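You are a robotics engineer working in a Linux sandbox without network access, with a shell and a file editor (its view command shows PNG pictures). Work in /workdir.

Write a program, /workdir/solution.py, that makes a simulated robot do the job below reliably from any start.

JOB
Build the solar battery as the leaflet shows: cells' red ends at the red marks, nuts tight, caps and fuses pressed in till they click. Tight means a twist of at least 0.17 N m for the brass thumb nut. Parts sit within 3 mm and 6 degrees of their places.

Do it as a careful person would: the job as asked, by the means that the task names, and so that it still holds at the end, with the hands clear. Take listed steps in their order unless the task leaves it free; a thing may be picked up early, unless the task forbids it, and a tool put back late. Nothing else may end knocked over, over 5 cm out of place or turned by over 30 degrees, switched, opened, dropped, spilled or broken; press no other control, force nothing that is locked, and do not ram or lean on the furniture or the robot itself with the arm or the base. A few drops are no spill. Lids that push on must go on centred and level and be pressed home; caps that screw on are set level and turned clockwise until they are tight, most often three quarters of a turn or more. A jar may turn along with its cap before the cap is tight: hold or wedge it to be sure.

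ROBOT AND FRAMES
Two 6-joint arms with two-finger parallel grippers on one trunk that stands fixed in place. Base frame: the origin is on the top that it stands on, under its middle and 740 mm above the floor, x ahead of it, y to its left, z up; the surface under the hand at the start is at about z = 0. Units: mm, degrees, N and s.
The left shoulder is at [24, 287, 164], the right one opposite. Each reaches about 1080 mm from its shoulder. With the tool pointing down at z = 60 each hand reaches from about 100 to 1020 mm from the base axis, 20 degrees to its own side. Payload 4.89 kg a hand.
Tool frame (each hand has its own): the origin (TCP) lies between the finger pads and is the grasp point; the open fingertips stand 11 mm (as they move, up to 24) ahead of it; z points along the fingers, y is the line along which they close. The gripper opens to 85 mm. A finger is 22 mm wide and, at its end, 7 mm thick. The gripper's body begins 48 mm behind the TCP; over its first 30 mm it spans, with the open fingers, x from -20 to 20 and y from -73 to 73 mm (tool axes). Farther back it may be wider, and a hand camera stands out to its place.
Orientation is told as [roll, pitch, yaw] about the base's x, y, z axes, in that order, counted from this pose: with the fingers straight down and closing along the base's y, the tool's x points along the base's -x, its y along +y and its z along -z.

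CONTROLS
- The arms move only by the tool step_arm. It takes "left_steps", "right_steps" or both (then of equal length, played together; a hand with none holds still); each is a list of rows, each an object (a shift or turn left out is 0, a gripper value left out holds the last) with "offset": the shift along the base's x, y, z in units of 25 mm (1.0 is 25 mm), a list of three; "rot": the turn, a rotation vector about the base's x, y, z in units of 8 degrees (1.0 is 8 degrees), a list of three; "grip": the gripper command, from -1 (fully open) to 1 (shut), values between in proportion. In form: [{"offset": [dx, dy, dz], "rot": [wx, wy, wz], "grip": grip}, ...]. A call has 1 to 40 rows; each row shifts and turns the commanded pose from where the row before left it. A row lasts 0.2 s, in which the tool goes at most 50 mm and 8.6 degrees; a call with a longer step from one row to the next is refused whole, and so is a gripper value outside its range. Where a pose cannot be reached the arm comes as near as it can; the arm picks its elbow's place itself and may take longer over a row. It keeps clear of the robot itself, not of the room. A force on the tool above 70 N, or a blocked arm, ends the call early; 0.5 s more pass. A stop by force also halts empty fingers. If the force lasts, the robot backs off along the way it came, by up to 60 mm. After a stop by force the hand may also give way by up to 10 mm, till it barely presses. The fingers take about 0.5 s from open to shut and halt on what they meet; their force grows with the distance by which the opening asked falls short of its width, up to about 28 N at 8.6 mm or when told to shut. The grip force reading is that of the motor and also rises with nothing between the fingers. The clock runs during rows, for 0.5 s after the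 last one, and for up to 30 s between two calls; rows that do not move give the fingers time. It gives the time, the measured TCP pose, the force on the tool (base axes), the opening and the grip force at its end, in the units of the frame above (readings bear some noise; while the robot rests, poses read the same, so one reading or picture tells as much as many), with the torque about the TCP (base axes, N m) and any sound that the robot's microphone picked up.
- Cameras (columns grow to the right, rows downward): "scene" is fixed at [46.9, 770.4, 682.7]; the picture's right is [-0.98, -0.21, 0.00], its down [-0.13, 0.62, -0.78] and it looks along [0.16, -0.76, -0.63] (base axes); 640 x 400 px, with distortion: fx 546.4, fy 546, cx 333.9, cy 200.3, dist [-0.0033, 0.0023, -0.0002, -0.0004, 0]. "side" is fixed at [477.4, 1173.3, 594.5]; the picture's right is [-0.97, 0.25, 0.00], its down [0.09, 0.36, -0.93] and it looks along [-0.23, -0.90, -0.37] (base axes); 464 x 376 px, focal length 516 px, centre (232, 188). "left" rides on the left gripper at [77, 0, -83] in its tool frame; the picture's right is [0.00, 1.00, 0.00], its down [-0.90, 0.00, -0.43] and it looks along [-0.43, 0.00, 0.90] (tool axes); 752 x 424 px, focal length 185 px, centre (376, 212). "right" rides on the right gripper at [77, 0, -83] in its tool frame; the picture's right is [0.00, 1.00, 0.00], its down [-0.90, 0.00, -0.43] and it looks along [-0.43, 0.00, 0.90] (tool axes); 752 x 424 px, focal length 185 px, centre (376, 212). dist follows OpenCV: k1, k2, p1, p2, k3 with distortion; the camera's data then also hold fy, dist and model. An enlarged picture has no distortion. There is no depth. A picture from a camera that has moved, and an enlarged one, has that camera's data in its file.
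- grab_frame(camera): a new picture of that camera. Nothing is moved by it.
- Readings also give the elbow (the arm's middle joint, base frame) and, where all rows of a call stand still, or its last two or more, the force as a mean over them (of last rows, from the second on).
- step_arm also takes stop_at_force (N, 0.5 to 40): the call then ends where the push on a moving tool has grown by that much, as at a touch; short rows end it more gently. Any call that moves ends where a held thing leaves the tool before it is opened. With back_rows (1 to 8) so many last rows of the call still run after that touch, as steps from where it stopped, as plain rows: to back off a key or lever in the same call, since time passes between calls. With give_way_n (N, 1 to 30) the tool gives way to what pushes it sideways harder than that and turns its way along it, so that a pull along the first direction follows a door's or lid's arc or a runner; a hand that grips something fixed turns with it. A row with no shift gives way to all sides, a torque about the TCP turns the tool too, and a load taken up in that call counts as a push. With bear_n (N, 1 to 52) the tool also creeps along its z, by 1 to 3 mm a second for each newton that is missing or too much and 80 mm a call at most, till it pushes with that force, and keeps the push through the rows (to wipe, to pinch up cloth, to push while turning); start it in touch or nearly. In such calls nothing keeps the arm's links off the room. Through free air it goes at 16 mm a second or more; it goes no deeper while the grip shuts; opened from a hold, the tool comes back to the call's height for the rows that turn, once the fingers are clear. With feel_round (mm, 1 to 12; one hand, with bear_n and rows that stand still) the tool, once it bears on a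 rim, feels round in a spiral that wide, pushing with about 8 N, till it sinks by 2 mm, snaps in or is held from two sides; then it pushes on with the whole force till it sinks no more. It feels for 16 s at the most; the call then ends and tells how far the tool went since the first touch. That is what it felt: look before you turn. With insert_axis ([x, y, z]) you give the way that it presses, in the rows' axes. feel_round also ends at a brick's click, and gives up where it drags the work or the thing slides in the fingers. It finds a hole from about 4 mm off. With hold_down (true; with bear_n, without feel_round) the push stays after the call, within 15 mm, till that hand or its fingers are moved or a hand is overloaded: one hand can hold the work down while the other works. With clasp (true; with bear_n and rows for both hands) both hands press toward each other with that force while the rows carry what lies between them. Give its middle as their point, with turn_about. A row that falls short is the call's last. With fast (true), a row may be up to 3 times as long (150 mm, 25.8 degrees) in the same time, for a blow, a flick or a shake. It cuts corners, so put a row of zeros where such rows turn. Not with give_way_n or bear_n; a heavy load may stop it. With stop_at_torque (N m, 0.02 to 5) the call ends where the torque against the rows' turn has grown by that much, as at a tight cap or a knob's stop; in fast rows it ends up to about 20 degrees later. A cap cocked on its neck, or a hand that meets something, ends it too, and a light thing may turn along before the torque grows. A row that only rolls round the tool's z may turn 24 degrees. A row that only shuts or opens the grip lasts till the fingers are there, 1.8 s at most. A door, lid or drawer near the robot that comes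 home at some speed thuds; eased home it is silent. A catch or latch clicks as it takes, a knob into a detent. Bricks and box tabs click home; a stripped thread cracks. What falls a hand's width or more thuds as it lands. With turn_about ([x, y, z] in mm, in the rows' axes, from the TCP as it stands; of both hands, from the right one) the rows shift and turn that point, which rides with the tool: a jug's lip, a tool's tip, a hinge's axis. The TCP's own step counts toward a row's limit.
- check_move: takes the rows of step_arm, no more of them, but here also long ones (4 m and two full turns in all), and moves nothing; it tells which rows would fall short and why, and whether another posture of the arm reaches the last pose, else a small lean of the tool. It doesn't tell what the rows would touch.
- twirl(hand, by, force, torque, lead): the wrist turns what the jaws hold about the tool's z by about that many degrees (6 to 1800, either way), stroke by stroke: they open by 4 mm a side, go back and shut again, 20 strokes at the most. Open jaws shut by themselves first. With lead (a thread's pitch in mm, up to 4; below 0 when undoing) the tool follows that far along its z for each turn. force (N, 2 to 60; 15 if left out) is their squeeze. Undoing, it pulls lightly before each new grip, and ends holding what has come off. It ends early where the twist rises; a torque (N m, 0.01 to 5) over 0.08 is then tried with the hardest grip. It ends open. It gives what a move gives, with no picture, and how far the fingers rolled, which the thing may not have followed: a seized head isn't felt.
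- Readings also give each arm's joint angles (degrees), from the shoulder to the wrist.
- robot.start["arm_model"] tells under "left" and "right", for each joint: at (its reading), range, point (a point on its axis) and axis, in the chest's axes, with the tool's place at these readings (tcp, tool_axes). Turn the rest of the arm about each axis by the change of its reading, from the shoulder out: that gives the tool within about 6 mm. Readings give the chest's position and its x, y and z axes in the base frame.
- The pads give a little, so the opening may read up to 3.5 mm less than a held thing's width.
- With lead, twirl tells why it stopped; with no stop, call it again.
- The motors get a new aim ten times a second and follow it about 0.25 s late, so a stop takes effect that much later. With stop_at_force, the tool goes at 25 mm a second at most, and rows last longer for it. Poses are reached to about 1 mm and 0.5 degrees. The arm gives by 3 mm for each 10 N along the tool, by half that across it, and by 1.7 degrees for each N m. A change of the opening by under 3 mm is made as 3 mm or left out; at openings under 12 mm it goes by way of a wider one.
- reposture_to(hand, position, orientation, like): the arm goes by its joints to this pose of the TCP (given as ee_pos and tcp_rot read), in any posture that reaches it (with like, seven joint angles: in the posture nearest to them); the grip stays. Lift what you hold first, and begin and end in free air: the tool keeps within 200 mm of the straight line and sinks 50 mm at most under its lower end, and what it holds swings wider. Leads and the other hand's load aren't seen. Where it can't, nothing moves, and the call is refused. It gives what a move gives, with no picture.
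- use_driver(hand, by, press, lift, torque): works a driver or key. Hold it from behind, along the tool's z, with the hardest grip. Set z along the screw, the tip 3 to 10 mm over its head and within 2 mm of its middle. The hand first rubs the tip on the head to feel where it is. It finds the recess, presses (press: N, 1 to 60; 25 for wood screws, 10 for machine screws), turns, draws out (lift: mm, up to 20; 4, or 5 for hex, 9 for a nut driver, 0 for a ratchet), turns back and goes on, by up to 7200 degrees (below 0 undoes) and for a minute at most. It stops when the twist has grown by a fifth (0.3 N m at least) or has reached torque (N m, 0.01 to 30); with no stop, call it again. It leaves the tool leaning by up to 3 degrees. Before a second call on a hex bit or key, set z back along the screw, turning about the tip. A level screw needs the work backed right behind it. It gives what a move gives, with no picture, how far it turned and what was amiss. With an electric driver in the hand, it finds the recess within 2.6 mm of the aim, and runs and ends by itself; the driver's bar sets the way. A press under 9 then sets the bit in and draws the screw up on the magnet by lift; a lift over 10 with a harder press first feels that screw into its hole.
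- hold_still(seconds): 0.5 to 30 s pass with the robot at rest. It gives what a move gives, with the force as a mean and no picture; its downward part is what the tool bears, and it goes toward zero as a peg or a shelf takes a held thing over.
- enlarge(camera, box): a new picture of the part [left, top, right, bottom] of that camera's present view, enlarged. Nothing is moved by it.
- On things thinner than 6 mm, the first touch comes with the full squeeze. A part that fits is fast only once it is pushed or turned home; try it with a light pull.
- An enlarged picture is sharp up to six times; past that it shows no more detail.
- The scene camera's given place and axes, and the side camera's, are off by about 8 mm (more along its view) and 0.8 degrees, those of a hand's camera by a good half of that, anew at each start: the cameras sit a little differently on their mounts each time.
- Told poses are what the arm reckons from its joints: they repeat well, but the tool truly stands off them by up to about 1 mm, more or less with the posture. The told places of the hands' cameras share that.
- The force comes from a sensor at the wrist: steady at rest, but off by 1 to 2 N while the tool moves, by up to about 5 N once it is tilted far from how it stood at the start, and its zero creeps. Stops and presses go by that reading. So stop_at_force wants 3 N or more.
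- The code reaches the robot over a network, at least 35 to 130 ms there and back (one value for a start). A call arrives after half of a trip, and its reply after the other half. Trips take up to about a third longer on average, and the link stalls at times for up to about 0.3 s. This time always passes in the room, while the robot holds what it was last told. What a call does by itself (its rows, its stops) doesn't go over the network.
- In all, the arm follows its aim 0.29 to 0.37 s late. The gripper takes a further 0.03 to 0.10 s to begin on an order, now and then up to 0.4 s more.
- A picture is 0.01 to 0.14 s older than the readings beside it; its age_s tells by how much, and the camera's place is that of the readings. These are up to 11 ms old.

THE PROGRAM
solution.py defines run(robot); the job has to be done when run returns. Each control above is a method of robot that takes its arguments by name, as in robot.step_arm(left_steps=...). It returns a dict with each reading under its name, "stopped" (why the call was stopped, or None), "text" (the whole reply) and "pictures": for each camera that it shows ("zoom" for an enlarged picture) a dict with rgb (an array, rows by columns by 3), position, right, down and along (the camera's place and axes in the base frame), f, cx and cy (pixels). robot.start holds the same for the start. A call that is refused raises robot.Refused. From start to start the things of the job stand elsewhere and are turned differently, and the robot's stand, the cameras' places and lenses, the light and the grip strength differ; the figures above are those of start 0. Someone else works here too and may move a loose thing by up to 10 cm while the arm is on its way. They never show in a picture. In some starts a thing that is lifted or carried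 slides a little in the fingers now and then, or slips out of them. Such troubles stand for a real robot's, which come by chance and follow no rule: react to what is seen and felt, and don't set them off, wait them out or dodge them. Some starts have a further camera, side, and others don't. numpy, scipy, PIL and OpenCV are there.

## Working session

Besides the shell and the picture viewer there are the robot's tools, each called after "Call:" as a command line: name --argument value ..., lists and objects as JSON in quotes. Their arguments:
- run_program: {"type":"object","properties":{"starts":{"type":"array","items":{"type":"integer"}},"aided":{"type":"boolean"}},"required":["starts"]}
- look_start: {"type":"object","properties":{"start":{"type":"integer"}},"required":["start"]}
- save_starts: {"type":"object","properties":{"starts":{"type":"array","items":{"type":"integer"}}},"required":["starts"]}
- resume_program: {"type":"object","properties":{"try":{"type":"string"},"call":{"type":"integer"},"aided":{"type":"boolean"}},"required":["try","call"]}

Start 0 reads:
clock: 0.0
left_ee_pos: [539.8, 153.7, 282.4]
left_tcp_rot: [0.0, 0.0, 0.1]
left_ft_force: [0.0, 0.0, 0.0]
left_ft_torque: [0.0, 0.0, 0.0]
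left_gripper_width: 85.2
left_grip_force: 0.0
left_joint angles: [14.9, 6.1, 0.0, 93.0, 99.1, 90.0, 15.0]
left_elbow: [102.1, 401.9, 587.2]
right_ee_pos: [542.9, -386.5, 361.9]
right_tcp_rot: [-0.1, -0.1, 0.1]
right_ft_force: [0.0, 0.0, 0.0]
right_ft_torque: [0.0, 0.0, 0.0]
right_gripper_width: 85.2
right_grip_force: 0.0
right_joint angles: [-12.1, -3.6, 0.0, 91.3, 87.8, 90.1, -12.1]
right_elbow: [34.9, -407.8, 587.9]
chest position: [0.1, -0.0, 164.0]
chest axes: [[1.0, 0.0004, 0.0], [-0.0004, 1.0, 0.0], [0.0, 0.0, 1.0]]
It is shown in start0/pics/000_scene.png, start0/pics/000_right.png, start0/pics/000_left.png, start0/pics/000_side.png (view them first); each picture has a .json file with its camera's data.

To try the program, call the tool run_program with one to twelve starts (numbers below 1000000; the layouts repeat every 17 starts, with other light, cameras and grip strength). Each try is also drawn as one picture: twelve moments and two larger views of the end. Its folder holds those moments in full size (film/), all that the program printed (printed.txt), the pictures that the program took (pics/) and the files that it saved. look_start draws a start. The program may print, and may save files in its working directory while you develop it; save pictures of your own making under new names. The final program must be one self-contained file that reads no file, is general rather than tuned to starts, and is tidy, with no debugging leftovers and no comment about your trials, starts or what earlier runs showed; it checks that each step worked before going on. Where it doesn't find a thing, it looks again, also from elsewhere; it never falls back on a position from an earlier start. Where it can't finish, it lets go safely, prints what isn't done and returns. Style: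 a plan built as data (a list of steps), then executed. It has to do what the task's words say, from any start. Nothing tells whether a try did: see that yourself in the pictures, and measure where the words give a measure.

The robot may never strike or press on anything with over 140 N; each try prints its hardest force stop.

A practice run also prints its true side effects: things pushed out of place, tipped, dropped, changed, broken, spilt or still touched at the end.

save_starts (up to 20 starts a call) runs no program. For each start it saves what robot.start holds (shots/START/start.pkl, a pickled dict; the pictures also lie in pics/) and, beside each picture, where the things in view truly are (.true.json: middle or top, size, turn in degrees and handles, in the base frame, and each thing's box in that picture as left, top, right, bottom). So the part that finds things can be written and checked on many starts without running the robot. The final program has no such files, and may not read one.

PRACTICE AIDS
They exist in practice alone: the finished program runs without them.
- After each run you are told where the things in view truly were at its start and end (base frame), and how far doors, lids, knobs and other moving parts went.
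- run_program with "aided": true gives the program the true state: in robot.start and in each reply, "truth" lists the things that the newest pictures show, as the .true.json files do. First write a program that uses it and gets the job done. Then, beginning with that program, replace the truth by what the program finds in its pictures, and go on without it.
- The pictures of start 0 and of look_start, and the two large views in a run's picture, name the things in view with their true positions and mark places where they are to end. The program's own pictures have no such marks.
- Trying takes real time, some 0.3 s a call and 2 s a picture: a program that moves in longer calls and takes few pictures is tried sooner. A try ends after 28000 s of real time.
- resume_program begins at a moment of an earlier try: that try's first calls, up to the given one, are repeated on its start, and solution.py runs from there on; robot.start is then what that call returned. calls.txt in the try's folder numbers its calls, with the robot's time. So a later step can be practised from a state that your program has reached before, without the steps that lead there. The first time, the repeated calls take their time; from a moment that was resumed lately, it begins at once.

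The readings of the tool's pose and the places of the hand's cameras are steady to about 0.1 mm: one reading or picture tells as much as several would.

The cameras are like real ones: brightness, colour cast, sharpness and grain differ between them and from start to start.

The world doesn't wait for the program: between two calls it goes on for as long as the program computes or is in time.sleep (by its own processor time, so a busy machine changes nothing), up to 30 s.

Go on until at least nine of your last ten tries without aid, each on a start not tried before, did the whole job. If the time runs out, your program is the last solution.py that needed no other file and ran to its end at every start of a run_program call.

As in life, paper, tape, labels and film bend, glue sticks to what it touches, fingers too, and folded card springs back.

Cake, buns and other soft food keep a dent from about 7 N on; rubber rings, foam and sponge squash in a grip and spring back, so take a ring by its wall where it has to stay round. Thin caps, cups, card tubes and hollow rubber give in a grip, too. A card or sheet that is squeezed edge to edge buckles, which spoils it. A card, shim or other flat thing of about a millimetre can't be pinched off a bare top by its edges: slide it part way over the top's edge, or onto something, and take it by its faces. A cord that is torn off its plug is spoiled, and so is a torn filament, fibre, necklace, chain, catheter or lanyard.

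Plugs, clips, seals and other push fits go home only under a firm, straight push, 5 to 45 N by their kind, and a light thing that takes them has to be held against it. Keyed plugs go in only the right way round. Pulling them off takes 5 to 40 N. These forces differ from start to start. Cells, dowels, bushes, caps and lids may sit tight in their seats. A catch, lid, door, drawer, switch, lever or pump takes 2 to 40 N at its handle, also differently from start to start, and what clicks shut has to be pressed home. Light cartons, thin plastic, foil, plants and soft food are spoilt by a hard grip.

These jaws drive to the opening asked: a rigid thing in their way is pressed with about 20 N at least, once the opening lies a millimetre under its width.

```bash
cd /workdir; ls -laR . | head -50; cat start0/pics/*.json; nproc; free -g; python3 -V
```

```text
.:
total 16
drwxr-xr-x  4 agent agent 4096 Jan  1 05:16 .
drwxr-xr-x 22 root  root  4096 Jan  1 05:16 ..
drwxr-xr-x  2 agent agent 4096 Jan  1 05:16 pics
drwxr-xr-x  3 agent agent 4096 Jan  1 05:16 start0

./pics:
total 8
drwxr-xr-x 2 agent agent 4096 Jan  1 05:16 .
drwxr-xr-x 4 agent agent 4096 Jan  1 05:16 ..

./start0:
total 12
drwxr-xr-x 3 agent agent 4096 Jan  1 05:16 .
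drwxr-xr-x 4 agent agent 4096 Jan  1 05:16 ..
drwxr-xr-x 2 agent agent 4096 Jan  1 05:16 pics

./start0/pics:
total 1584
drwxr-xr-x 2 agent agent   4096 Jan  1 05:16 .
drwxr-xr-x 3 agent agent   4096 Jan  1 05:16 ..
-rw-r--r-- 1 agent agent    189 Jan  1  1970 000_left.json
-rw-r--r-- 1 agent agent 505123 Jan  1  1970 000_left.png
-rw-r--r-- 1 agent agent    195 Jan  1  1970 000_right.json
-rw-r--r-- 1 agent agent 419482 Jan  1  1970 000_right.png
-rw-r--r-- 1 agent agent    275 Jan  1  1970 000_scene.json
-rw-r--r-- 1 agent agent 413317 Jan  1  1970 000_scene.png
-rw-r--r-- 1 agent agent    194 Jan  1  1970 000_side.json
-rw-r--r-- 1 agent agent 253895 Jan  1  1970 000_side.png
{"position": [461.9, 152.5, 365.2], "right": [-0.0016, 1.0, -0.0001], "down": [0.9029, 0.0015, 0.43], "along": [0.43, 0.0006, -0.9029], "f": 185.1, "cx": 376.0, "cy": 212.0, "age_s": 0.041}{"position": [466.4, -386.6, 445.6], "right": [-0.0015, 1.0, -0.0022], "down": [0.9022, 0.0023, 0.4311], "along": [0.4311, -0.0013, -0.9022], "f": 185.1, "cx": 376.0, "cy": 212.0, "age_s": 0.035}{"position": [46.9, 770.4, 682.7], "right": [-0.9774, -0.2116, 0.0], "down": [-0.1335, 0.6164, -0.7761], "along": [0.1642, -0.7585, -0.6307], "f": 546.4, "cx": 333.9, "cy": 200.3, "fy": 546.0, "dist": [-0.0033, 0.0023, -0.0002, -0.0004, 0], "model": "radial", "age_s": 0.026}{"position": [477.4, 1173.3, 594.5], "right": [-0.9693, 0.246, 0.0], "down": [0.0921, 0.363, -0.9272], "along": [-0.2281, -0.8987, -0.3745], "f": 516.5, "cx": 232.0, "cy": 188.0, "age_s": 0.039}2
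               total        used        free      shared  buff/cache   available
Mem:               3           0           3           0           0           3
Swap:              0           0           0
Python 3.13.15
```

View /workdir/start0/pics/000_scene.png

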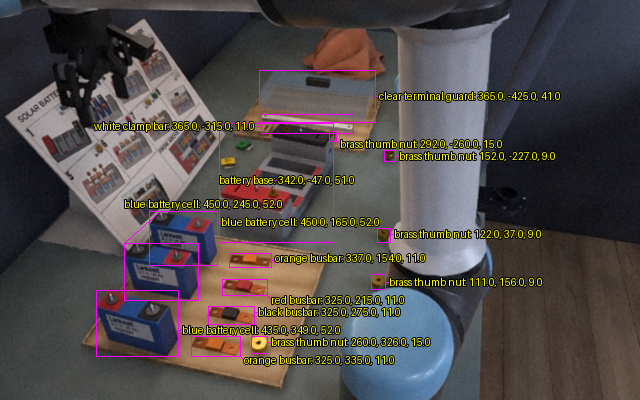

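View /workdir/start0/pics/000_right.png

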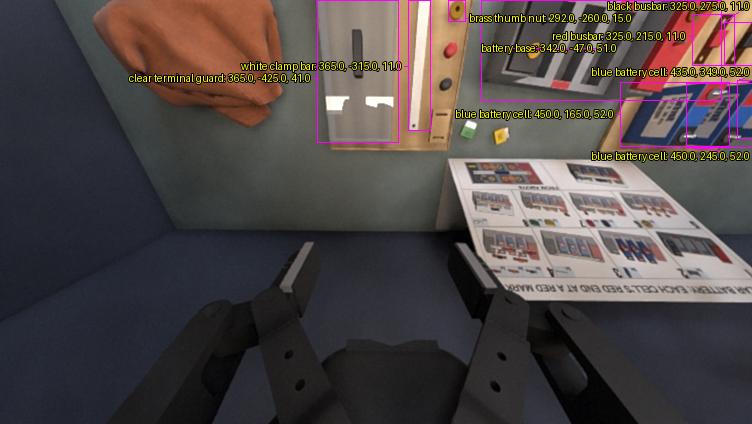

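View /workdir/start0/pics/000_left.png

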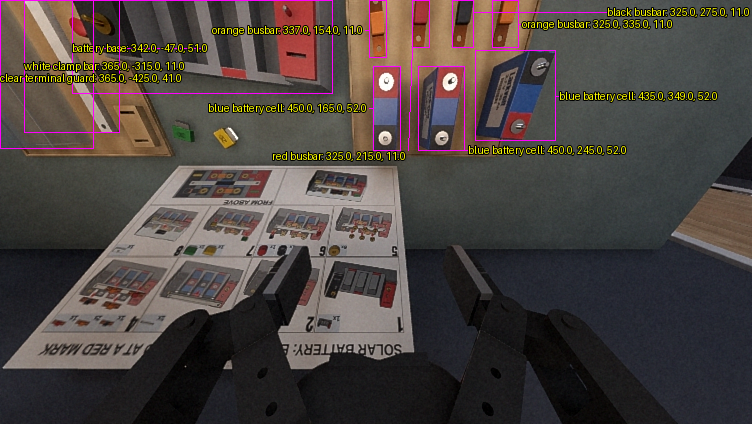

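View /workdir/start0/pics/000_side.png

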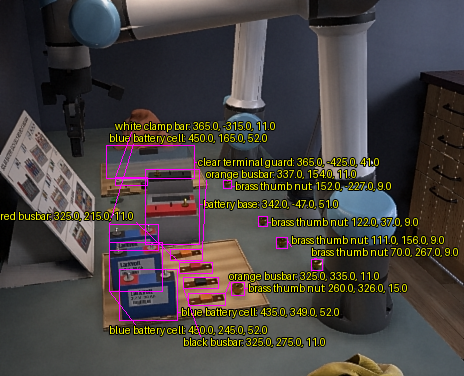

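Call:
save_starts --starts '[0,1,2,3,4,5,6,7,8,9,10,11,12,13,14,15,16]'

```text
shots/0: start.pkl, pics/000_scene.true.json, pics/000_right.true.json, pics/000_left.true.json, pics/000_side.true.json
shots/1: start.pkl, pics/000_scene.true.json, pics/000_right.true.json, pics/000_left.true.json, pics/000_side.true.json
shots/2: start.pkl, pics/000_scene.true.json, pics/000_right.true.json, pics/000_left.true.json, pics/000_side.true.json
shots/3: start.pkl, pics/000_scene.true.json, pics/000_right.true.json, pics/000_left.true.json, pics/000_side.true.json
shots/4: start.pkl, pics/000_scene.true.json, pics/000_right.true.json, pics/000_left.true.json, pics/000_side.true.json
shots/5: start.pkl, pics/000_scene.true.json, pics/000_right.true.json, pics/000_left.true.json, pics/000_side.true.json
shots/6: start.pkl, pics/000_scene.true.json, pics/000_right.true.json, pics/000_left.true.json, pics/000_side.true.json
shots/7: start.pkl, pics/000_scene.true.json, pics/000_right.true.json, pics/000_left.true.json, pics/000_side.true.json
shots/8: start.pkl, pics/000_scene.true.json, pics/000_right.true.json, pics/000_left.true.json, pics/000_side.true.json
shots/9: start.pkl, pics/000_scene.true.json, pics/000_right.true.json, pics/000_left.true.json, pics/000_side.true.json
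shots/10: start.pkl, pics/000_scene.true.json, pics/000_right.true.json, pics/000_left.true.json, pics/000_side.true.json
shots/11: start.pkl, pics/000_scene.true.json, pics/000_right.true.json, pics/000_left.true.json, pics/000_side.true.json
shots/12: start.pkl, pics/000_scene.true.json, pics/000_right.true.json, pics/000_left.true.json, pics/000_side.true.json
shots/13: start.pkl, pics/000_scene.true.json, pics/000_right.true.json, pics/000_left.true.json, pics/000_side.true.json
shots/14: start.pkl, pics/000_scene.true.json, pics/000_right.true.json, pics/000_left.true.json, pics/000_side.true.json
shots/15: start.pkl, pics/000_scene.true.json, pics/000_right.true.json, pics/000_left.true.json, pics/000_side.true.json
shots/16: start.pkl, pics/000_scene.true.json, pics/000_right.true.json, pics/000_left.true.json, pics/000_side.true.json
```

```bash
cd /workdir; ls -R shots | head -40; cat shots/0/pics/*scene.true.json; pip list 2>/dev/null
```

```text
shots:
0
1
10
11
12
13
14
15
16
2
3
4
5
6
7
8
9

shots/0:
pics
start.pkl

shots/0/pics:
000_left.json
000_left.png
000_left.true.json
000_right.json
000_right.png
000_right.true.json
000_scene.json
000_scene.png
000_scene.true.json
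000_side.json
000_side.png
000_side.true.json

shots/1:
pics
start.pkl
{"time_s": 0.0, "things": [{"name": "battery base", "centre": [342.0, -47.0, 51.0], "size": [268.0, 124.0, 102.0], "yaw": -96.0, "tilt": 0, "foot_top_z": [0.0, 102.0], "box": [219, 123, 333, 242]}, {"name": "blue battery cell", "centre": [435.0, 349.0, 52.0], "size": [34.0, 100.0, 91.0], "yaw": 86.0, "tilt": 0, "foot_top_z": [6.0, 97.0], "box": [96, 290, 178, 356]}, {"name": "blue battery cell", "centre": [450.0, 245.0, 52.0], "size": [34.0, 100.0, 91.0], "yaw": -90.0, "tilt": 0, "foot_top_z": [6.0, 97.0], "box": [124, 243, 198, 300]}, {"name": "blue battery cell", "centre": [450.0, 165.0, 52.0], "size": [34.0, 100.0, 91.0], "yaw": -90.0, "tilt": 0, "foot_top_z": [6.0, 97.0], "box": [149, 211, 217, 265]}, {"name": "red busbar", "centre": [325.0, 215.0, 11.0], "size": [70.0, 19.0, 10.0], "yaw": 0.0, "tilt": 0, "foot_top_z": [6.0, 16.0], "box": [222, 279, 267, 295]}, {"name": "orange busbar", "centre": [325.0, 335.0, 11.0], "size": [70.0, 19.0, 10.0], "yaw": 0.0, "tilt": 0, "foot_top_z": [6.0, 16.0], "box": [191, 336, 240, 356]}, {"name": "orange busbar", "centre": [337.0, 154.0, 11.0], "size": [70.0, 19.0, 10.0], "yaw": 6.0, "tilt": 0, "foot_top_z": [6.0, 16.0], "box": [229, 253, 271, 267]}, {"name": "black busbar", "centre": [325.0, 275.0, 11.0], "size": [70.0, 19.0, 10.0], "yaw": 0.0, "tilt": 0, "foot_top_z": [6.0, 16.0], "box": [208, 306, 254, 324]}, {"name": "white clamp bar", "centre": [365.0, -315.0, 11.0], "size": [226.0, 18.0, 10.0], "yaw": 0.0, "tilt": 0, "foot_top_z": [6.0, 16.0], "box": [261, 114, 353, 133]}, {"name": "clear terminal guard", "centre": [365.0, -425.0, 41.0], "size": [268.0, 124.0, 69.0], "yaw": 0.0, "tilt": 0, "foot_top_z": [6.0, 75.0], "box": [259, 70, 375, 122]}, {"name": "brass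 thumb nut", "centre": [260.0, 326.0, 15.0], "size": [24.0, 24.0, 18.0], "yaw": -39.0, "tilt": 0, "foot_top_z": [6.0, 24.0], "box": [251, 336, 267, 353]}, {"name": "brass thumb nut", "centre": [70.0, 267.0, 9.0], "size": [24.0, 24.0, 18.0], "yaw": 64.0, "tilt": 0, "foot_top_z": [0.0, 18.0]}, {"name": "brass thumb nut", "centre": [111.0, 156.0, 9.0], "size": [24.0, 24.0, 18.0], "yaw": -176.0, "tilt": 0, "foot_top_z": [0.0, 18.0], "box": [371, 274, 385, 289]}, {"name": "brass thumb nut", "centre": [122.0, 37.0, 9.0], "size": [24.0, 24.0, 18.0], "yaw": 62.0, "tilt": 0, "foot_top_z": [0.0, 18.0], "box": [377, 228, 390, 242]}, {"name": "brass thumb nut", "centre": [152.0, -227.0, 9.0], "size": [24.0, 24.0, 18.0], "yaw": -120.0, "tilt": 0, "foot_top_z": [0.0, 18.0], "box": [384, 150, 395, 161]}, {"name": "brass thumb nut", "centre": [292.0, -260.0, 15.0], "size": [24.0, 24.0, 18.0], "yaw": 90.0, "tilt": 0, "foot_top_z": [6.0, 24.0], "box": [329, 131, 336, 141]}]}
```

```bash
cd /workdir; mkdir -p view; python3 -c "
import cv2,numpy as np
ims=[]
for s in range(17):
    im=cv2.imread(f'shots/{s}/pics/000_scene.png'); cv2.putText(im,str(s),(5,25),0,0.9,(0,255,255),2); ims.append(im)
ims.append(np.zeros_like(ims[0]))
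for k in range(2):
    rows=[np.hstack(ims[k*9+r*3:k*9+r*3+3]) for r in range(3)]
    cv2.imwrite(f'view/scenes{k}.png',np.vstack(rows))
import pickle
for s in range(17):
    d=pickle.load(open(f'shots/{s}/start.pkl','rb'))
    print(s,d['left_ee_pos'],d['left_tcp_rot'],d['right_ee_pos'],d['right_tcp_rot'],d['chest position'],{k:(v['rgb'].shape,v['position'],v['f']) for k,v in d['pictures'].items()})
"
```

```text
0 [539.8, 153.7, 282.4] [0.0, 0.0, 0.1] [542.9, -386.5, 361.9] [-0.1, -0.1, 0.1] [0.1, -0.0, 164.0] {'scene': ((400, 640, 3), array([ 46.9, 770.4, 682.7]), 546.4), 'right': ((424, 752, 3), array([ 466.4, -386.6,  445.6]), 185.1), 'left': ((424, 752, 3), array([461.9, 152.5, 365.2]), 185.1), 'side': ((376, 464, 3), array([ 477.4, 1173.3,  594.5]), 516.5)}
1 [207.8, 922.8, 291.7] [0.0, -0.1, -0.1] [474.2, 24.2, 312.0] [0.0, 0.0, 0.0] [0.2, -0.0, 164.0] {'scene': ((400, 640, 3), array([ 121.9, -440.9, 1234.7]), 546.4), 'right': ((424, 752, 3), array([397.4,  24.1, 395.6]), 185.1), 'left': ((424, 752, 3), array([130.7, 921.4, 374.2]), 185.1), 'side': ((376, 464, 3), array([ -12.5,  463.5, 1159.8]), 461.4)}
2 [551.4, 104.3, 302.5] [0.0, 0.0, 0.1] [573.9, -361.0, 299.7] [0.0, 0.0, 0.0] [0.1, 0.1, 164.0] {'scene': ((400, 640, 3), array([181.3, 794.6, 660.8]), 442.9), 'right': ((424, 752, 3), array([ 497.3, -361. ,  383.2]), 185.1), 'left': ((424, 752, 3), array([474.6, 102.6, 385.2]), 185.1), 'side': ((376, 464, 3), array([   8.1,  -94.2, 1135.9]), 435.8)}
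3 [532.6, 175.9, 354.6] [0.0, 0.0, 0.0] [512.0, -315.6, 320.0] [0.0, 0.0, 0.1] [-0.1, 0.0, 163.9] {'scene': ((400, 640, 3), array([ 246.9, -830.8,  766.3]), 546.4), 'right': ((424, 752, 3), array([ 435.2, -315.5,  403.7]), 185.1), 'left': ((424, 752, 3), array([457.6, 174.7, 437.1]), 185.1), 'side': ((376, 464, 3), array([109.9, 834.8, 456.5]), 429.5)}
4 [535.0, 169.8, 331.0] [0.0, -0.1, 0.0] [520.4, -305.8, 336.0] [0.0, 0.0, 0.1] [-0.0, 0.0, 164.1] {'scene': ((400, 640, 3), array([  -2.6, -844.4,  755.2]), 546.4), 'right': ((424, 752, 3), array([ 443.4, -305.7,  419.3]), 185.1), 'left': ((424, 752, 3), array([459.1, 169.8, 413.5]), 185.1), 'side': ((376, 464, 3), array([614.7, 769.7, 434.8]), 469.4)}
5 [649.3, 435.5, 284.9] [0.0, -0.1, 0.1] [547.6, -118.4, 296.1] [0.1, 0.0, 0.2] [-0.1, -0.1, 164.1] {'scene': ((400, 640, 3), array([  24.7, -108.8, 1128.6]), 444.5), 'right': ((424, 752, 3), array([ 470.8, -118.9,  379.9]), 185.1), 'left': ((424, 752, 3), array([571.3, 433.7, 367.3]), 185.1), 'side': ((376, 464, 3), array([241.2, 992.3, 487.1]), 331.7)}
6 [543.0, 140.3, 353.1] [-0.1, 0.0, 0.0] [549.3, -369.3, 375.6] [-0.2, -0.1, 0.1] [0.1, 0.0, 164.1] {'scene': ((400, 640, 3), array([  75.9, 1087.8,  818.2]), 546.4), 'right': ((424, 752, 3), array([ 472.6, -369. ,  459.3]), 185.1), 'left': ((424, 752, 3), array([466.7, 138.9, 435.7]), 185.1), 'side': ((376, 464, 3), array([ -22.2, -118.5, 1099.5]), 451.1)}
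7 [350.9, 889.3, 303.3] [0.1, -0.1, 0.0] [474.1, 24.8, 324.5] [0.0, 0.0, 0.0] [0.1, 0.1, 164.1] {'scene': ((400, 640, 3), array([-91.7,  22.7, 838.6]), 267.6), 'right': ((424, 752, 3), array([397.1,  25.1, 408. ]), 185.1), 'left': ((424, 752, 3), array([275.3, 888.3, 386. ]), 185.1), 'side': ((376, 464, 3), array([ 432.4, 1351.4,  409. ]), 516.5)}
8 [609.0, 123.1, 275.1] [-0.1, 0.0, 0.0] [588.0, -375.5, 269.7] [-0.2, -0.1, 0.1] [-0.0, -0.0, 163.9] {'scene': ((400, 640, 3), array([  68.1,  -73.2, 1123. ]), 486.2), 'right': ((424, 752, 3), array([ 511.1, -375.1,  353.2]), 185.1), 'left': ((424, 752, 3), array([530.6, 123.7, 357.5]), 185.1), 'side': ((376, 464, 3), array([477.7, 837.9, 558.1]), 435.0)}
9 [554.7, 80.9, 332.7] [0.0, 0.1, 0.0] [548.8, -328.1, 318.0] [0.0, 0.0, 0.1] [-0.1, 0.2, 163.9] {'scene': ((400, 640, 3), array([  76.3, -373.4, 1065.3]), 534.9), 'right': ((424, 752, 3), array([ 472.3, -328.4,  401.7]), 185.1), 'left': ((424, 752, 3), array([477.4,  79.5, 415.4]), 185.1), 'side': ((376, 464, 3), array([ 462.1, 1176.4,  542. ]), 516.5)}
10 [545.8, 130.9, 309.6] [0.0, 0.0, 0.0] [573.2, -424.8, 347.8] [0.2, 0.0, -0.1] [0.2, -0.1, 163.9] {'scene': ((400, 640, 3), array([  71.9, -821.3,  760.4]), 546.4), 'right': ((424, 752, 3), array([ 496. , -424.8,  431.6]), 185.1), 'left': ((424, 752, 3), array([469.3, 132.7, 392.1]), 185.1), 'side': ((376, 464, 3), array([419. , 860.2, 414. ]), 432.3)}
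11 [541.2, 147.7, 355.6] [0.0, 0.0, 0.0] [459.6, -389.6, 342.1] [-0.2, 0.1, 0.2] [-0.0, -0.1, 164.0] {'scene': ((400, 640, 3), array([ 148.4,  822. , 1165.6]), 533.3), 'right': ((424, 752, 3), array([ 387.7, -389.7,  415.8]), 185.1), 'left': ((424, 752, 3), array([464. , 146.5, 438.2]), 185.1), 'side': ((376, 464, 3), array([ 47.7, 845. , 472.6]), 431.7)}
12 [602.1, 225.6, 351.9] [0.0, 0.0, 0.0] [517.4, -316.9, 356.8] [0.0, 0.0, 0.1] [0.1, -0.2, 164.0] {'scene': ((400, 640, 3), array([ 175.5, -613.6,  952.7]), 387.3), 'right': ((424, 752, 3), array([ 440.3, -316.8,  440.2]), 185.1), 'left': ((424, 752, 3), array([526.3, 226.2, 434.5]), 185.1), 'side': ((376, 464, 3), array([  39.1,    9.6, 1101.1]), 331.2)}
13 [550.2, 110.3, 328.2] [0.0, 0.0, 0.0] [633.7, -394.1, 293.6] [0.1, 0.0, -0.1] [0.0, 0.1, 164.0] {'scene': ((400, 640, 3), array([-187.2, -491.4,  965. ]), 490.6), 'right': ((424, 752, 3), array([ 556.9, -393.9,  377.6]), 185.1), 'left': ((424, 752, 3), array([474.8, 110.5, 410.7]), 185.1), 'side': ((376, 464, 3), array([ -15.1, 1222.7,  484.9]), 516.5)}
14 [496.6, 413.7, 330.9] [0.0, 0.0, 0.0] [557.5, -66.3, 313.2] [0.0, -0.1, 0.0] [0.1, -0.1, 163.9] {'scene': ((400, 640, 3), array([  42.9,  -26.9, 1087.4]), 528.5), 'right': ((424, 752, 3), array([480.3, -66.3, 397.2]), 185.1), 'left': ((424, 752, 3), array([419.5, 415.4, 413.2]), 185.1), 'side': ((376, 464, 3), array([319.9, 986.8, 403.3]), 444.2)}
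15 [546.0, 129.6, 314.4] [0.0, 0.0, 0.1] [490.3, -388.8, 310.3] [-0.1, 0.0, 0.0] [-0.1, -0.1, 163.9] {'scene': ((400, 640, 3), array([  27.4, -230.5, 1115.7]), 510.3), 'right': ((424, 752, 3), array([ 413.5, -388.8,  394.3]), 185.1), 'left': ((424, 752, 3), array([466.3, 128.6, 396.1]), 185.1), 'side': ((376, 464, 3), array([ 14.5, 782. , 567.8]), 425.2)}
16 [587.9, 162.1, 320.4] [0.0, 0.0, 0.1] [601.3, -294.6, 318.4] [0.0, 0.0, 0.1] [0.1, -0.0, 163.9] {'scene': ((400, 640, 3), array([ 279.9, -820.6,  726.5]), 541.9), 'right': ((424, 752, 3), array([ 524.5, -294.7,  402.3]), 185.1), 'left': ((424, 752, 3), array([510. , 161.3, 403.1]), 185.1), 'side': ((376, 464, 3), array([ 88.9, 786.6, 516.4]), 416.7)}
```

View /workdir/view/scenes0.png

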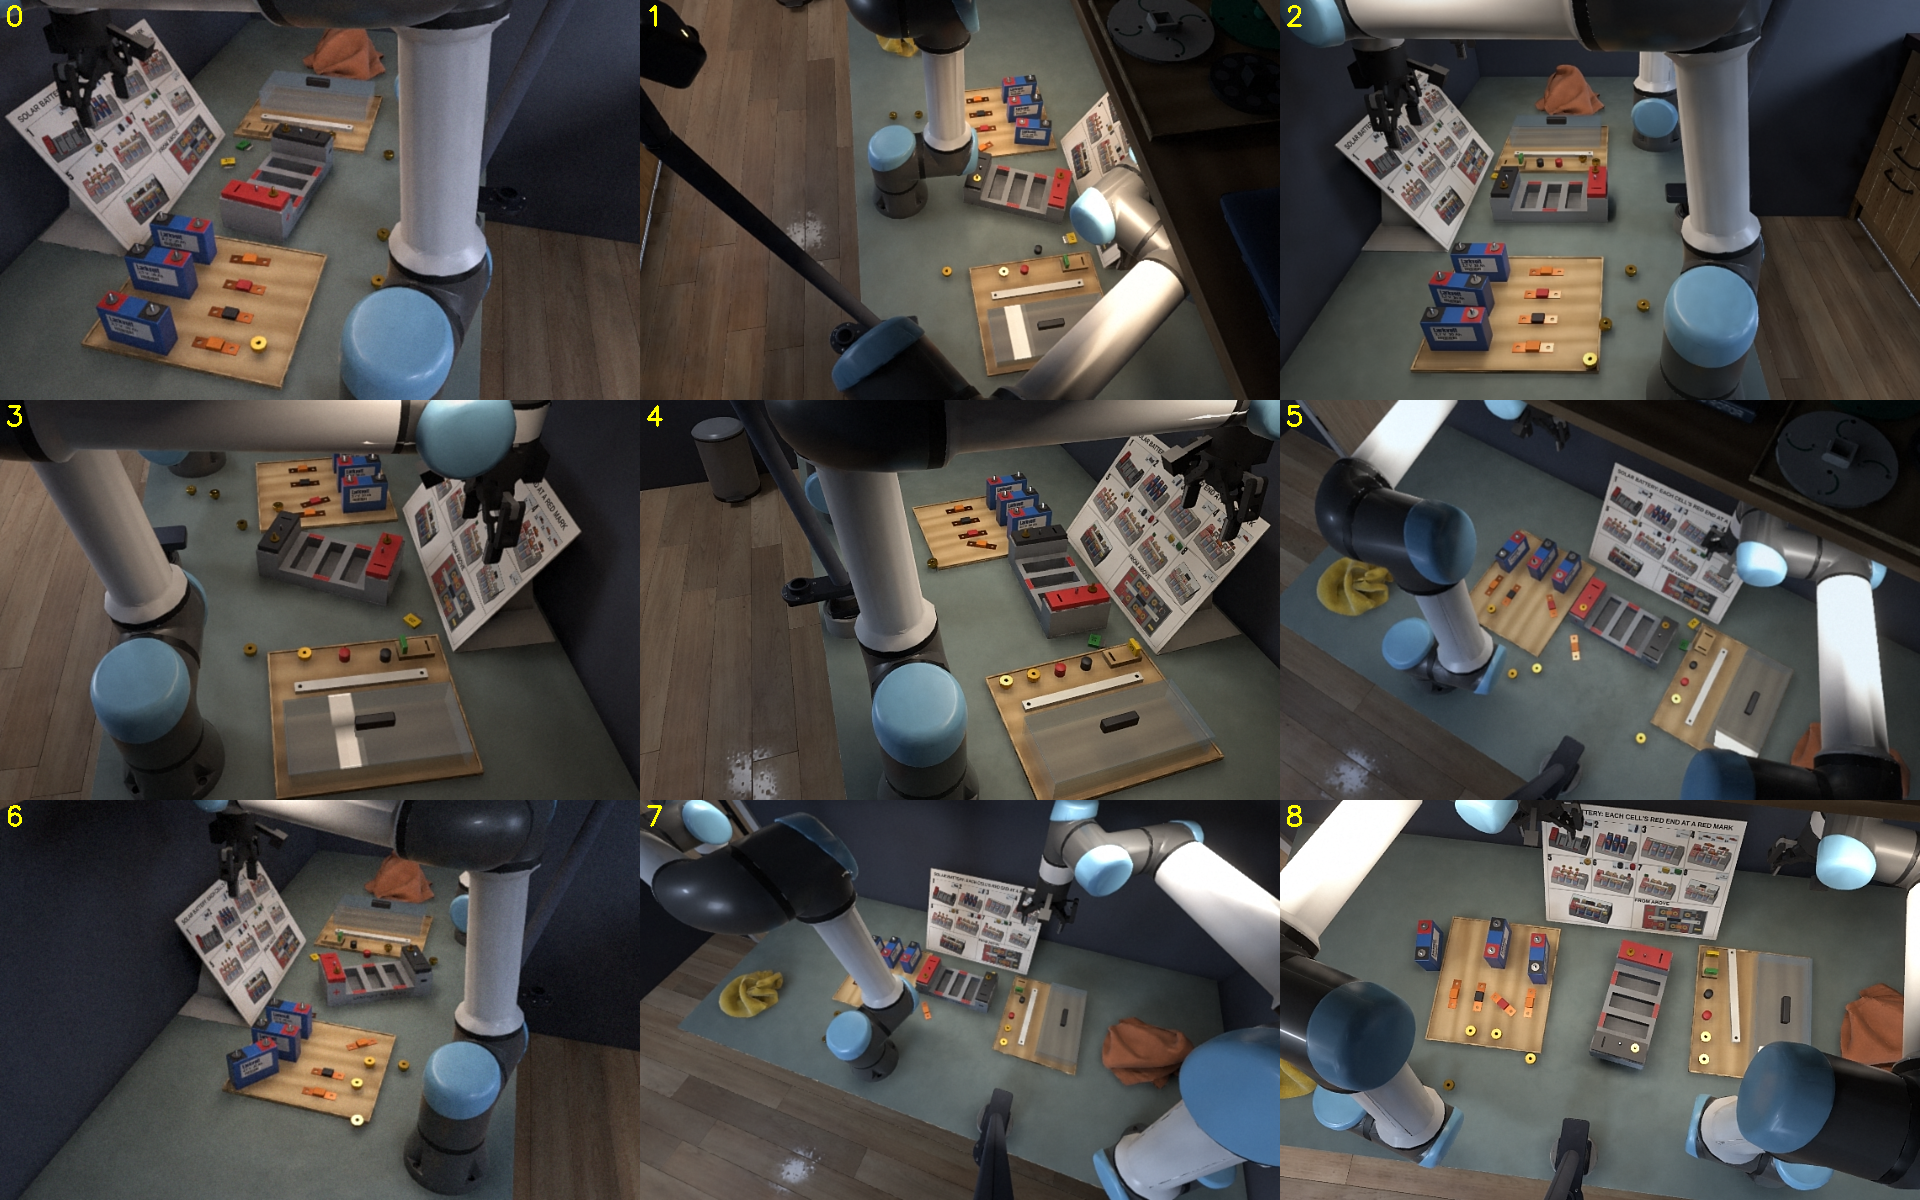

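View /workdir/view/scenes1.png

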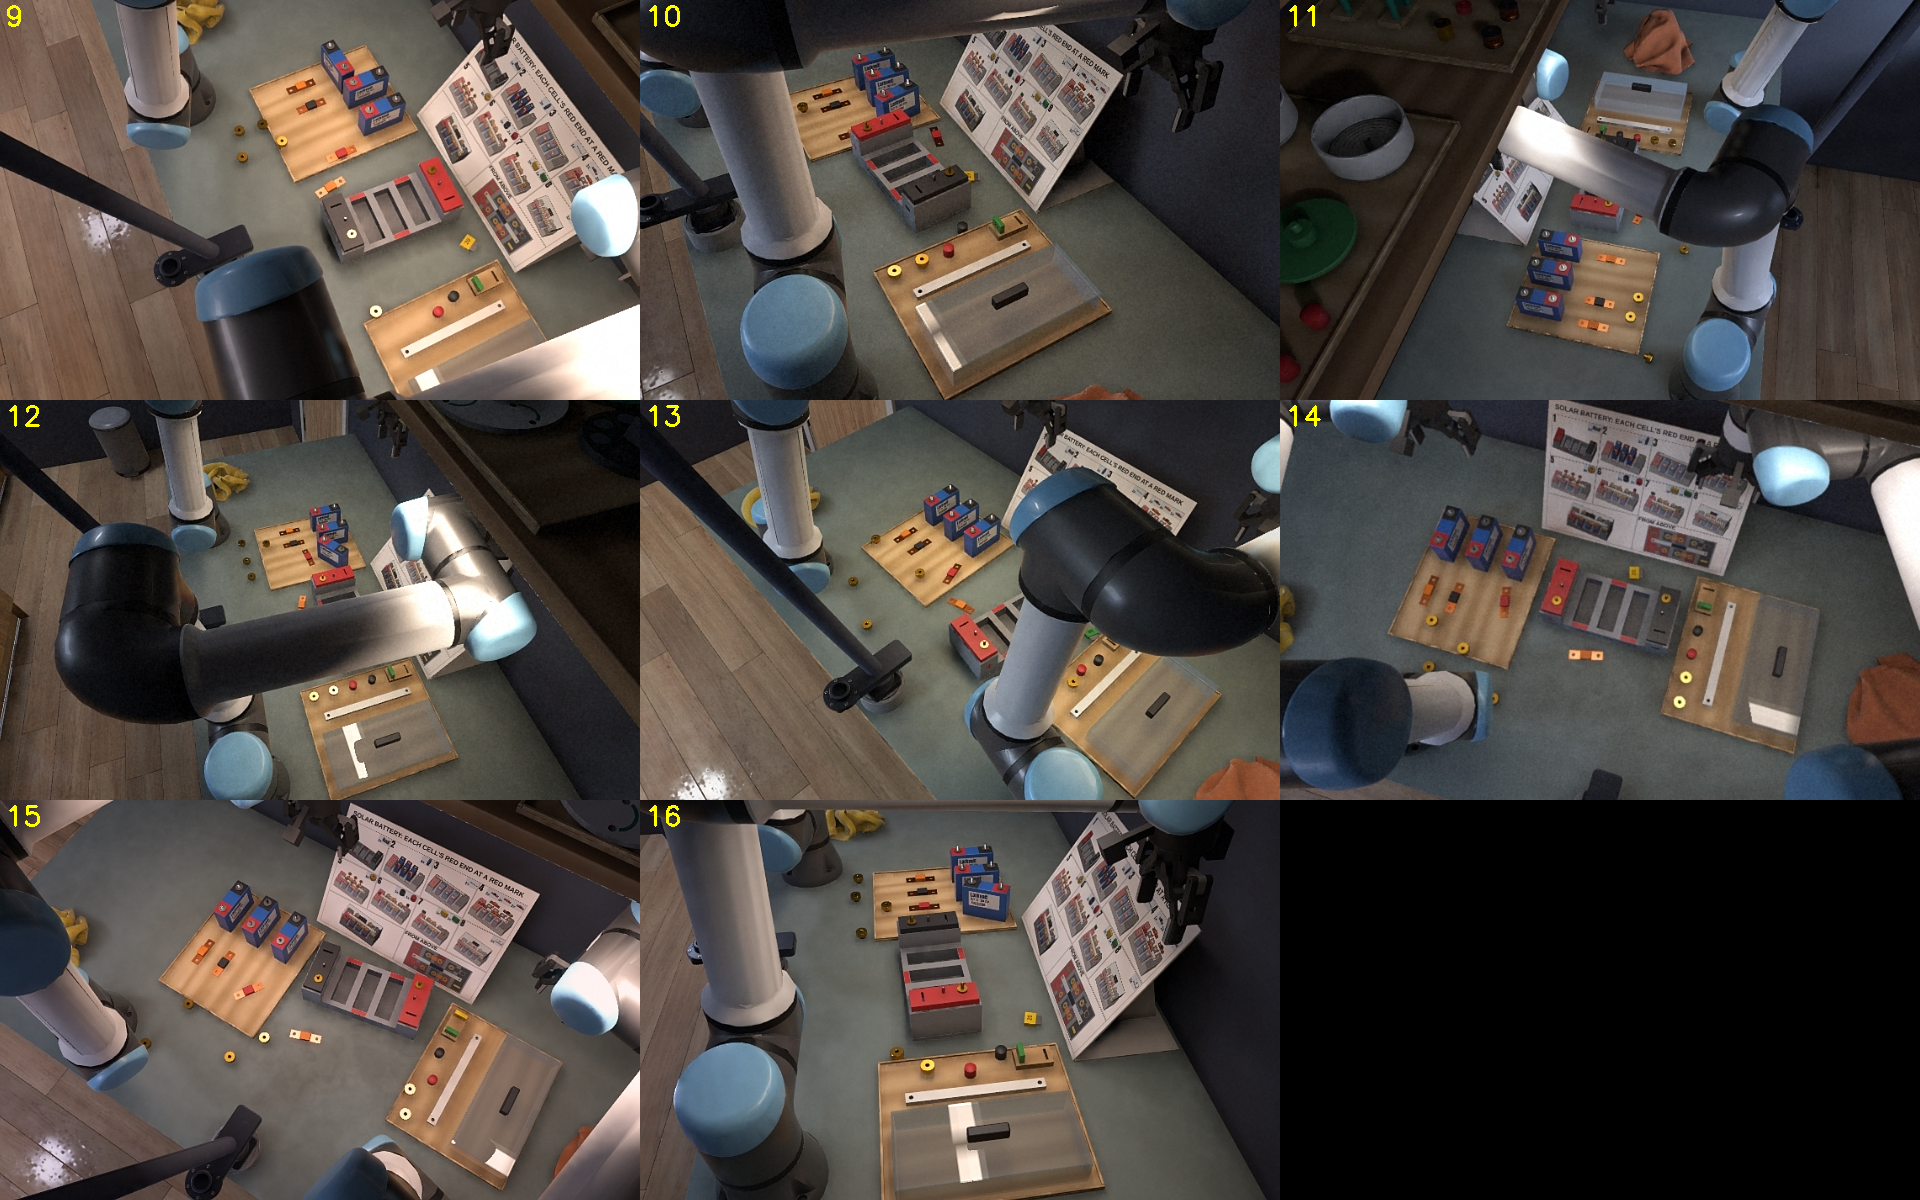

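```bash
cd /workdir; cat > solution.py <<'EOF'
import numpy as np, cv2
from scipy.spatial.transform import Rotation as Rot
R0=np.diag([-1.,1,-1])
def rot(rpy): return Rot.from_euler('xyz',rpy,degrees=True)
def run(robot):
    st={'r':robot.start}
    def go(h,p,rpy):
        r=st['r']; p0=np.array(r[h+'_ee_pos']); R=rot(r[h+'_tcp_rot'])
        d=np.array(p)-p0; w=(rot(rpy)*R.inv()).as_rotvec(degrees=True)
        n=int(max(np.linalg.norm(d)/40,np.linalg.norm(w)/8))+1
        rows=[{'offset':list(d/n/25),'rot':list(w/n/8)} for _ in range(n)]
        st['r']=robot.step_arm(**{h+'_steps':rows})
        print(st['r']['text']); print(list(st['r'].keys()), list(st['r'].get('pictures',{}).keys()))
    def zoom(c,b):
        r=robot.enlarge(camera=c,box=b); print(r['text']); z=r['pictures']['zoom']; print({k:(v.shape if k=='rgb' else v) for k,v in z.items()}, list(r.keys()))
    go('left',[440,-60,300],[0,-30,0])
    r=robot.grab_frame(camera='left'); print(r['text']); print(list(r.keys()))
    zoom('left',[226,60,526,260])
    zoom('left',[276,70,376,170])
    zoom('left',[376,70,476,170])
    zoom('left',[276,140,376,240])
    zoom('left',[376,140,476,240])
    zoom('left',[0,0,752,424])
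    zoom('left',[356,140,396,180])
    go('left',[330,-47,200],[0,0,0])
    r=robot.grab_frame(camera='left')
    zoom('left',[200,0,550,250])
    go('left',[400,240,200],[0,0,0])
    r=robot.grab_frame(camera='left')
    zoom('left',[200,0,550,250])
    go('right',[440,-260,120],[0,0,0])
    r=robot.grab_frame(camera='right')
    zoom('right',[200,0,550,250])
EOF
```

```text
(no output)
```

Call:
run_program --starts '[0]' --aided true

```text
start 0: the program ran to its end; ended at 11 s after 18 calls; force stops 0; side effects: none; picture: runs/002_start0/film.png
truly, at the start (base frame, mm): battery base middle [342.0, -47.0, 51.0], turned -96.0 degrees; blue battery cell middle [435.0, 349.0, 52.0], turned 86.0 degrees; blue battery cell middle [450.0, 245.0, 52.0], turned -90.0 degrees; blue battery cell middle [450.0, 165.0, 52.0], turned -90.0 degrees; red busbar middle [325.0, 215.0, 11.0], turned 0.0 degrees; orange busbar middle [325.0, 335.0, 11.0], turned 0.0 degrees; orange busbar middle [337.0, 154.0, 11.0], turned 6.0 degrees; black busbar middle [325.0, 275.0, 11.0], turned 0.0 degrees; white clamp bar middle [365.0, -315.0, 11.0], turned 0.0 degrees; clear terminal guard middle [365.0, -425.0, 41.0], turned 0.0 degrees; brass thumb nut middle [260.0, 326.0, 15.0], turned -39.0 degrees; brass thumb nut middle [70.0, 267.0, 9.0], turned 64.0 degrees; brass thumb nut middle [111.0, 156.0, 9.0], turned -176.0 degrees; brass thumb nut middle [122.0, 37.0, 9.0], turned 62.0 degrees; brass thumb nut middle [152.0, -227.0, 9.0], turned -120.0 degrees; brass thumb nut middle [292.0, -260.0, 15.0], turned 90.0 degrees
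truly, at the end (base frame, mm): battery base middle [342.0, -47.0, 51.0], turned -96.0 degrees; blue battery cell middle [435.0, 349.0, 52.0], turned 86.0 degrees; blue battery cell middle [450.0, 245.0, 52.0], turned -90.0 degrees; blue battery cell middle [450.0, 165.0, 52.0], turned -90.0 degrees; red busbar middle [325.0, 215.0, 11.0], turned 0.0 degrees; orange busbar middle [325.0, 335.0, 11.0], turned 0.0 degrees; orange busbar middle [337.0, 154.0, 11.0], turned 6.0 degrees; black busbar middle [325.0, 275.0, 11.0], turned 0.0 degrees; white clamp bar middle [365.0, -315.0, 11.0], turned 0.0 degrees; clear terminal guard middle [365.0, -425.0, 41.0], turned 0.0 degrees; brass thumb nut middle [260.0, 326.0, 15.0], turned -39.0 degrees; brass thumb nut middle [70.0, 267.0, 9.0], turned 64.0 degrees; brass thumb nut middle [111.0, 156.0, 9.0], turned -176.0 degrees; brass thumb nut middle [122.0, 37.0, 9.0], turned 62.0 degrees; brass thumb nut middle [152.0, -227.0, 9.0], turned -120.0 degrees; brass thumb nut middle [292.0, -260.0, 15.0], turned 90.0 degrees
.0, -160.0]
chest position: [0.1, -0.0, 164.0]
chest axes: [[1.0, 0.0001, 0.0], [-0.0001, 1.0, 0.0], [0.0, 0.0, 1.0]]
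['stopped', 'text', 'clock', 'left_ee_pos', 'left_tcp_rot', 'left_ft_force', 'left_ft_torque', 'left_gripper_width', 'left_grip_force', 'left_joint angles', 'left_elbow', 'right_ee_pos', 'right_tcp_rot', 'right_ft_force', 'right_ft_torque', 'right_gripper_width', 'right_grip_force', 'right_joint angles', 'right_elbow', "left joints allow a turn about the tool's z of", 'chest position', 'chest axes', 'truth', 'pictures'] []
1.70 times; it has an f, cx and cy of its own
{'position': array([322.5, 239.9, 283.1]), 'right': array([ 6.0e-04,  1.0e+00, -3.3e-03]), 'down': array([9.030e-01, 9.000e-04, 4.295e-01]), 'along': array([ 0.4295, -0.0032, -0.903 ]), 'f': 313.9, 'cx': 377.7, 'cy': 359.6, 'age_s': 0.019, 'rgb': (424, 752, 3)} ['stopped', 'text', '1.70 times; it has an f, cx and cy of its own', 'truth', 'pictures']
clock: 10.2
left_ee_pos: [400.2, 240.4, 200.3]
left_tcp_rot: [-0.1, 0.1, -0.1]
left_ft_force: [0.0, -0.6, 0.0]
left_ft_torque: [0.08, -0.02, 0.01]
left_gripper_width: 85.2
left_grip_force: 0.2
left_joint angles: [7.4, -14.8, 0.0, 124.5, 109.7, 89.9, 7.3]
left_elbow: [-47.9, 427.1, 574.9]
right_ee_pos: [439.3, -260.7, 120.7]
right_tcp_rot: [-0.2, -0.1, 0.1]
right_ft_force: [-0.3, -0.6, -0.3]
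right_ft_torque: [0.09, -0.05, 0.01]
right_gripper_width: 85.2
right_grip_force: 0.1
right_joint angles: [3.9, -4.3, 0.0, 129.4, 125.1, 90.2, 3.9]
right_elbow: [28.0, -415.2, 588.1]
right joints allow a turn about the tool's z of: [170.0, -170.0]
chest position: [0.1, -0.0, 164.0]
chest axes: [[1.0, 0.0, 0.0], [0.0, 1.0, 0.0], [0.0, 0.0, 1.0]]
['stopped', 'text', 'clock', 'left_ee_pos', 'left_tcp_rot', 'left_ft_force', 'left_ft_torque', 'left_gripper_width', 'left_grip_force', 'left_joint angles', 'left_elbow', 'right_ee_pos', 'right_tcp_rot', 'right_ft_force', 'right_ft_torque', 'right_gripper_width', 'right_grip_force', 'right_joint angles', 'right_elbow', "right joints allow a turn about the tool's z of", 'chest position', 'chest axes', 'truth', 'pictures'] []
1.70 times; it has an f, cx and cy of its own
{'position': array([ 362.5, -260.5,  204.2]), 'right': array([-0.0014,  1.    , -0.002 ]), 'down': array([0.9019, 0.0022, 0.4319]), 'along': array([ 0.4319, -0.0011, -0.9019]), 'f': 313.9, 'cx': 377.7, 'cy': 359.6, 'age_s': 0.042, 'rgb': (424, 752, 3)} ['stopped', 'text', '1.70 times; it has an f, cx and cy of its own', 'truth', 'pictures']
```

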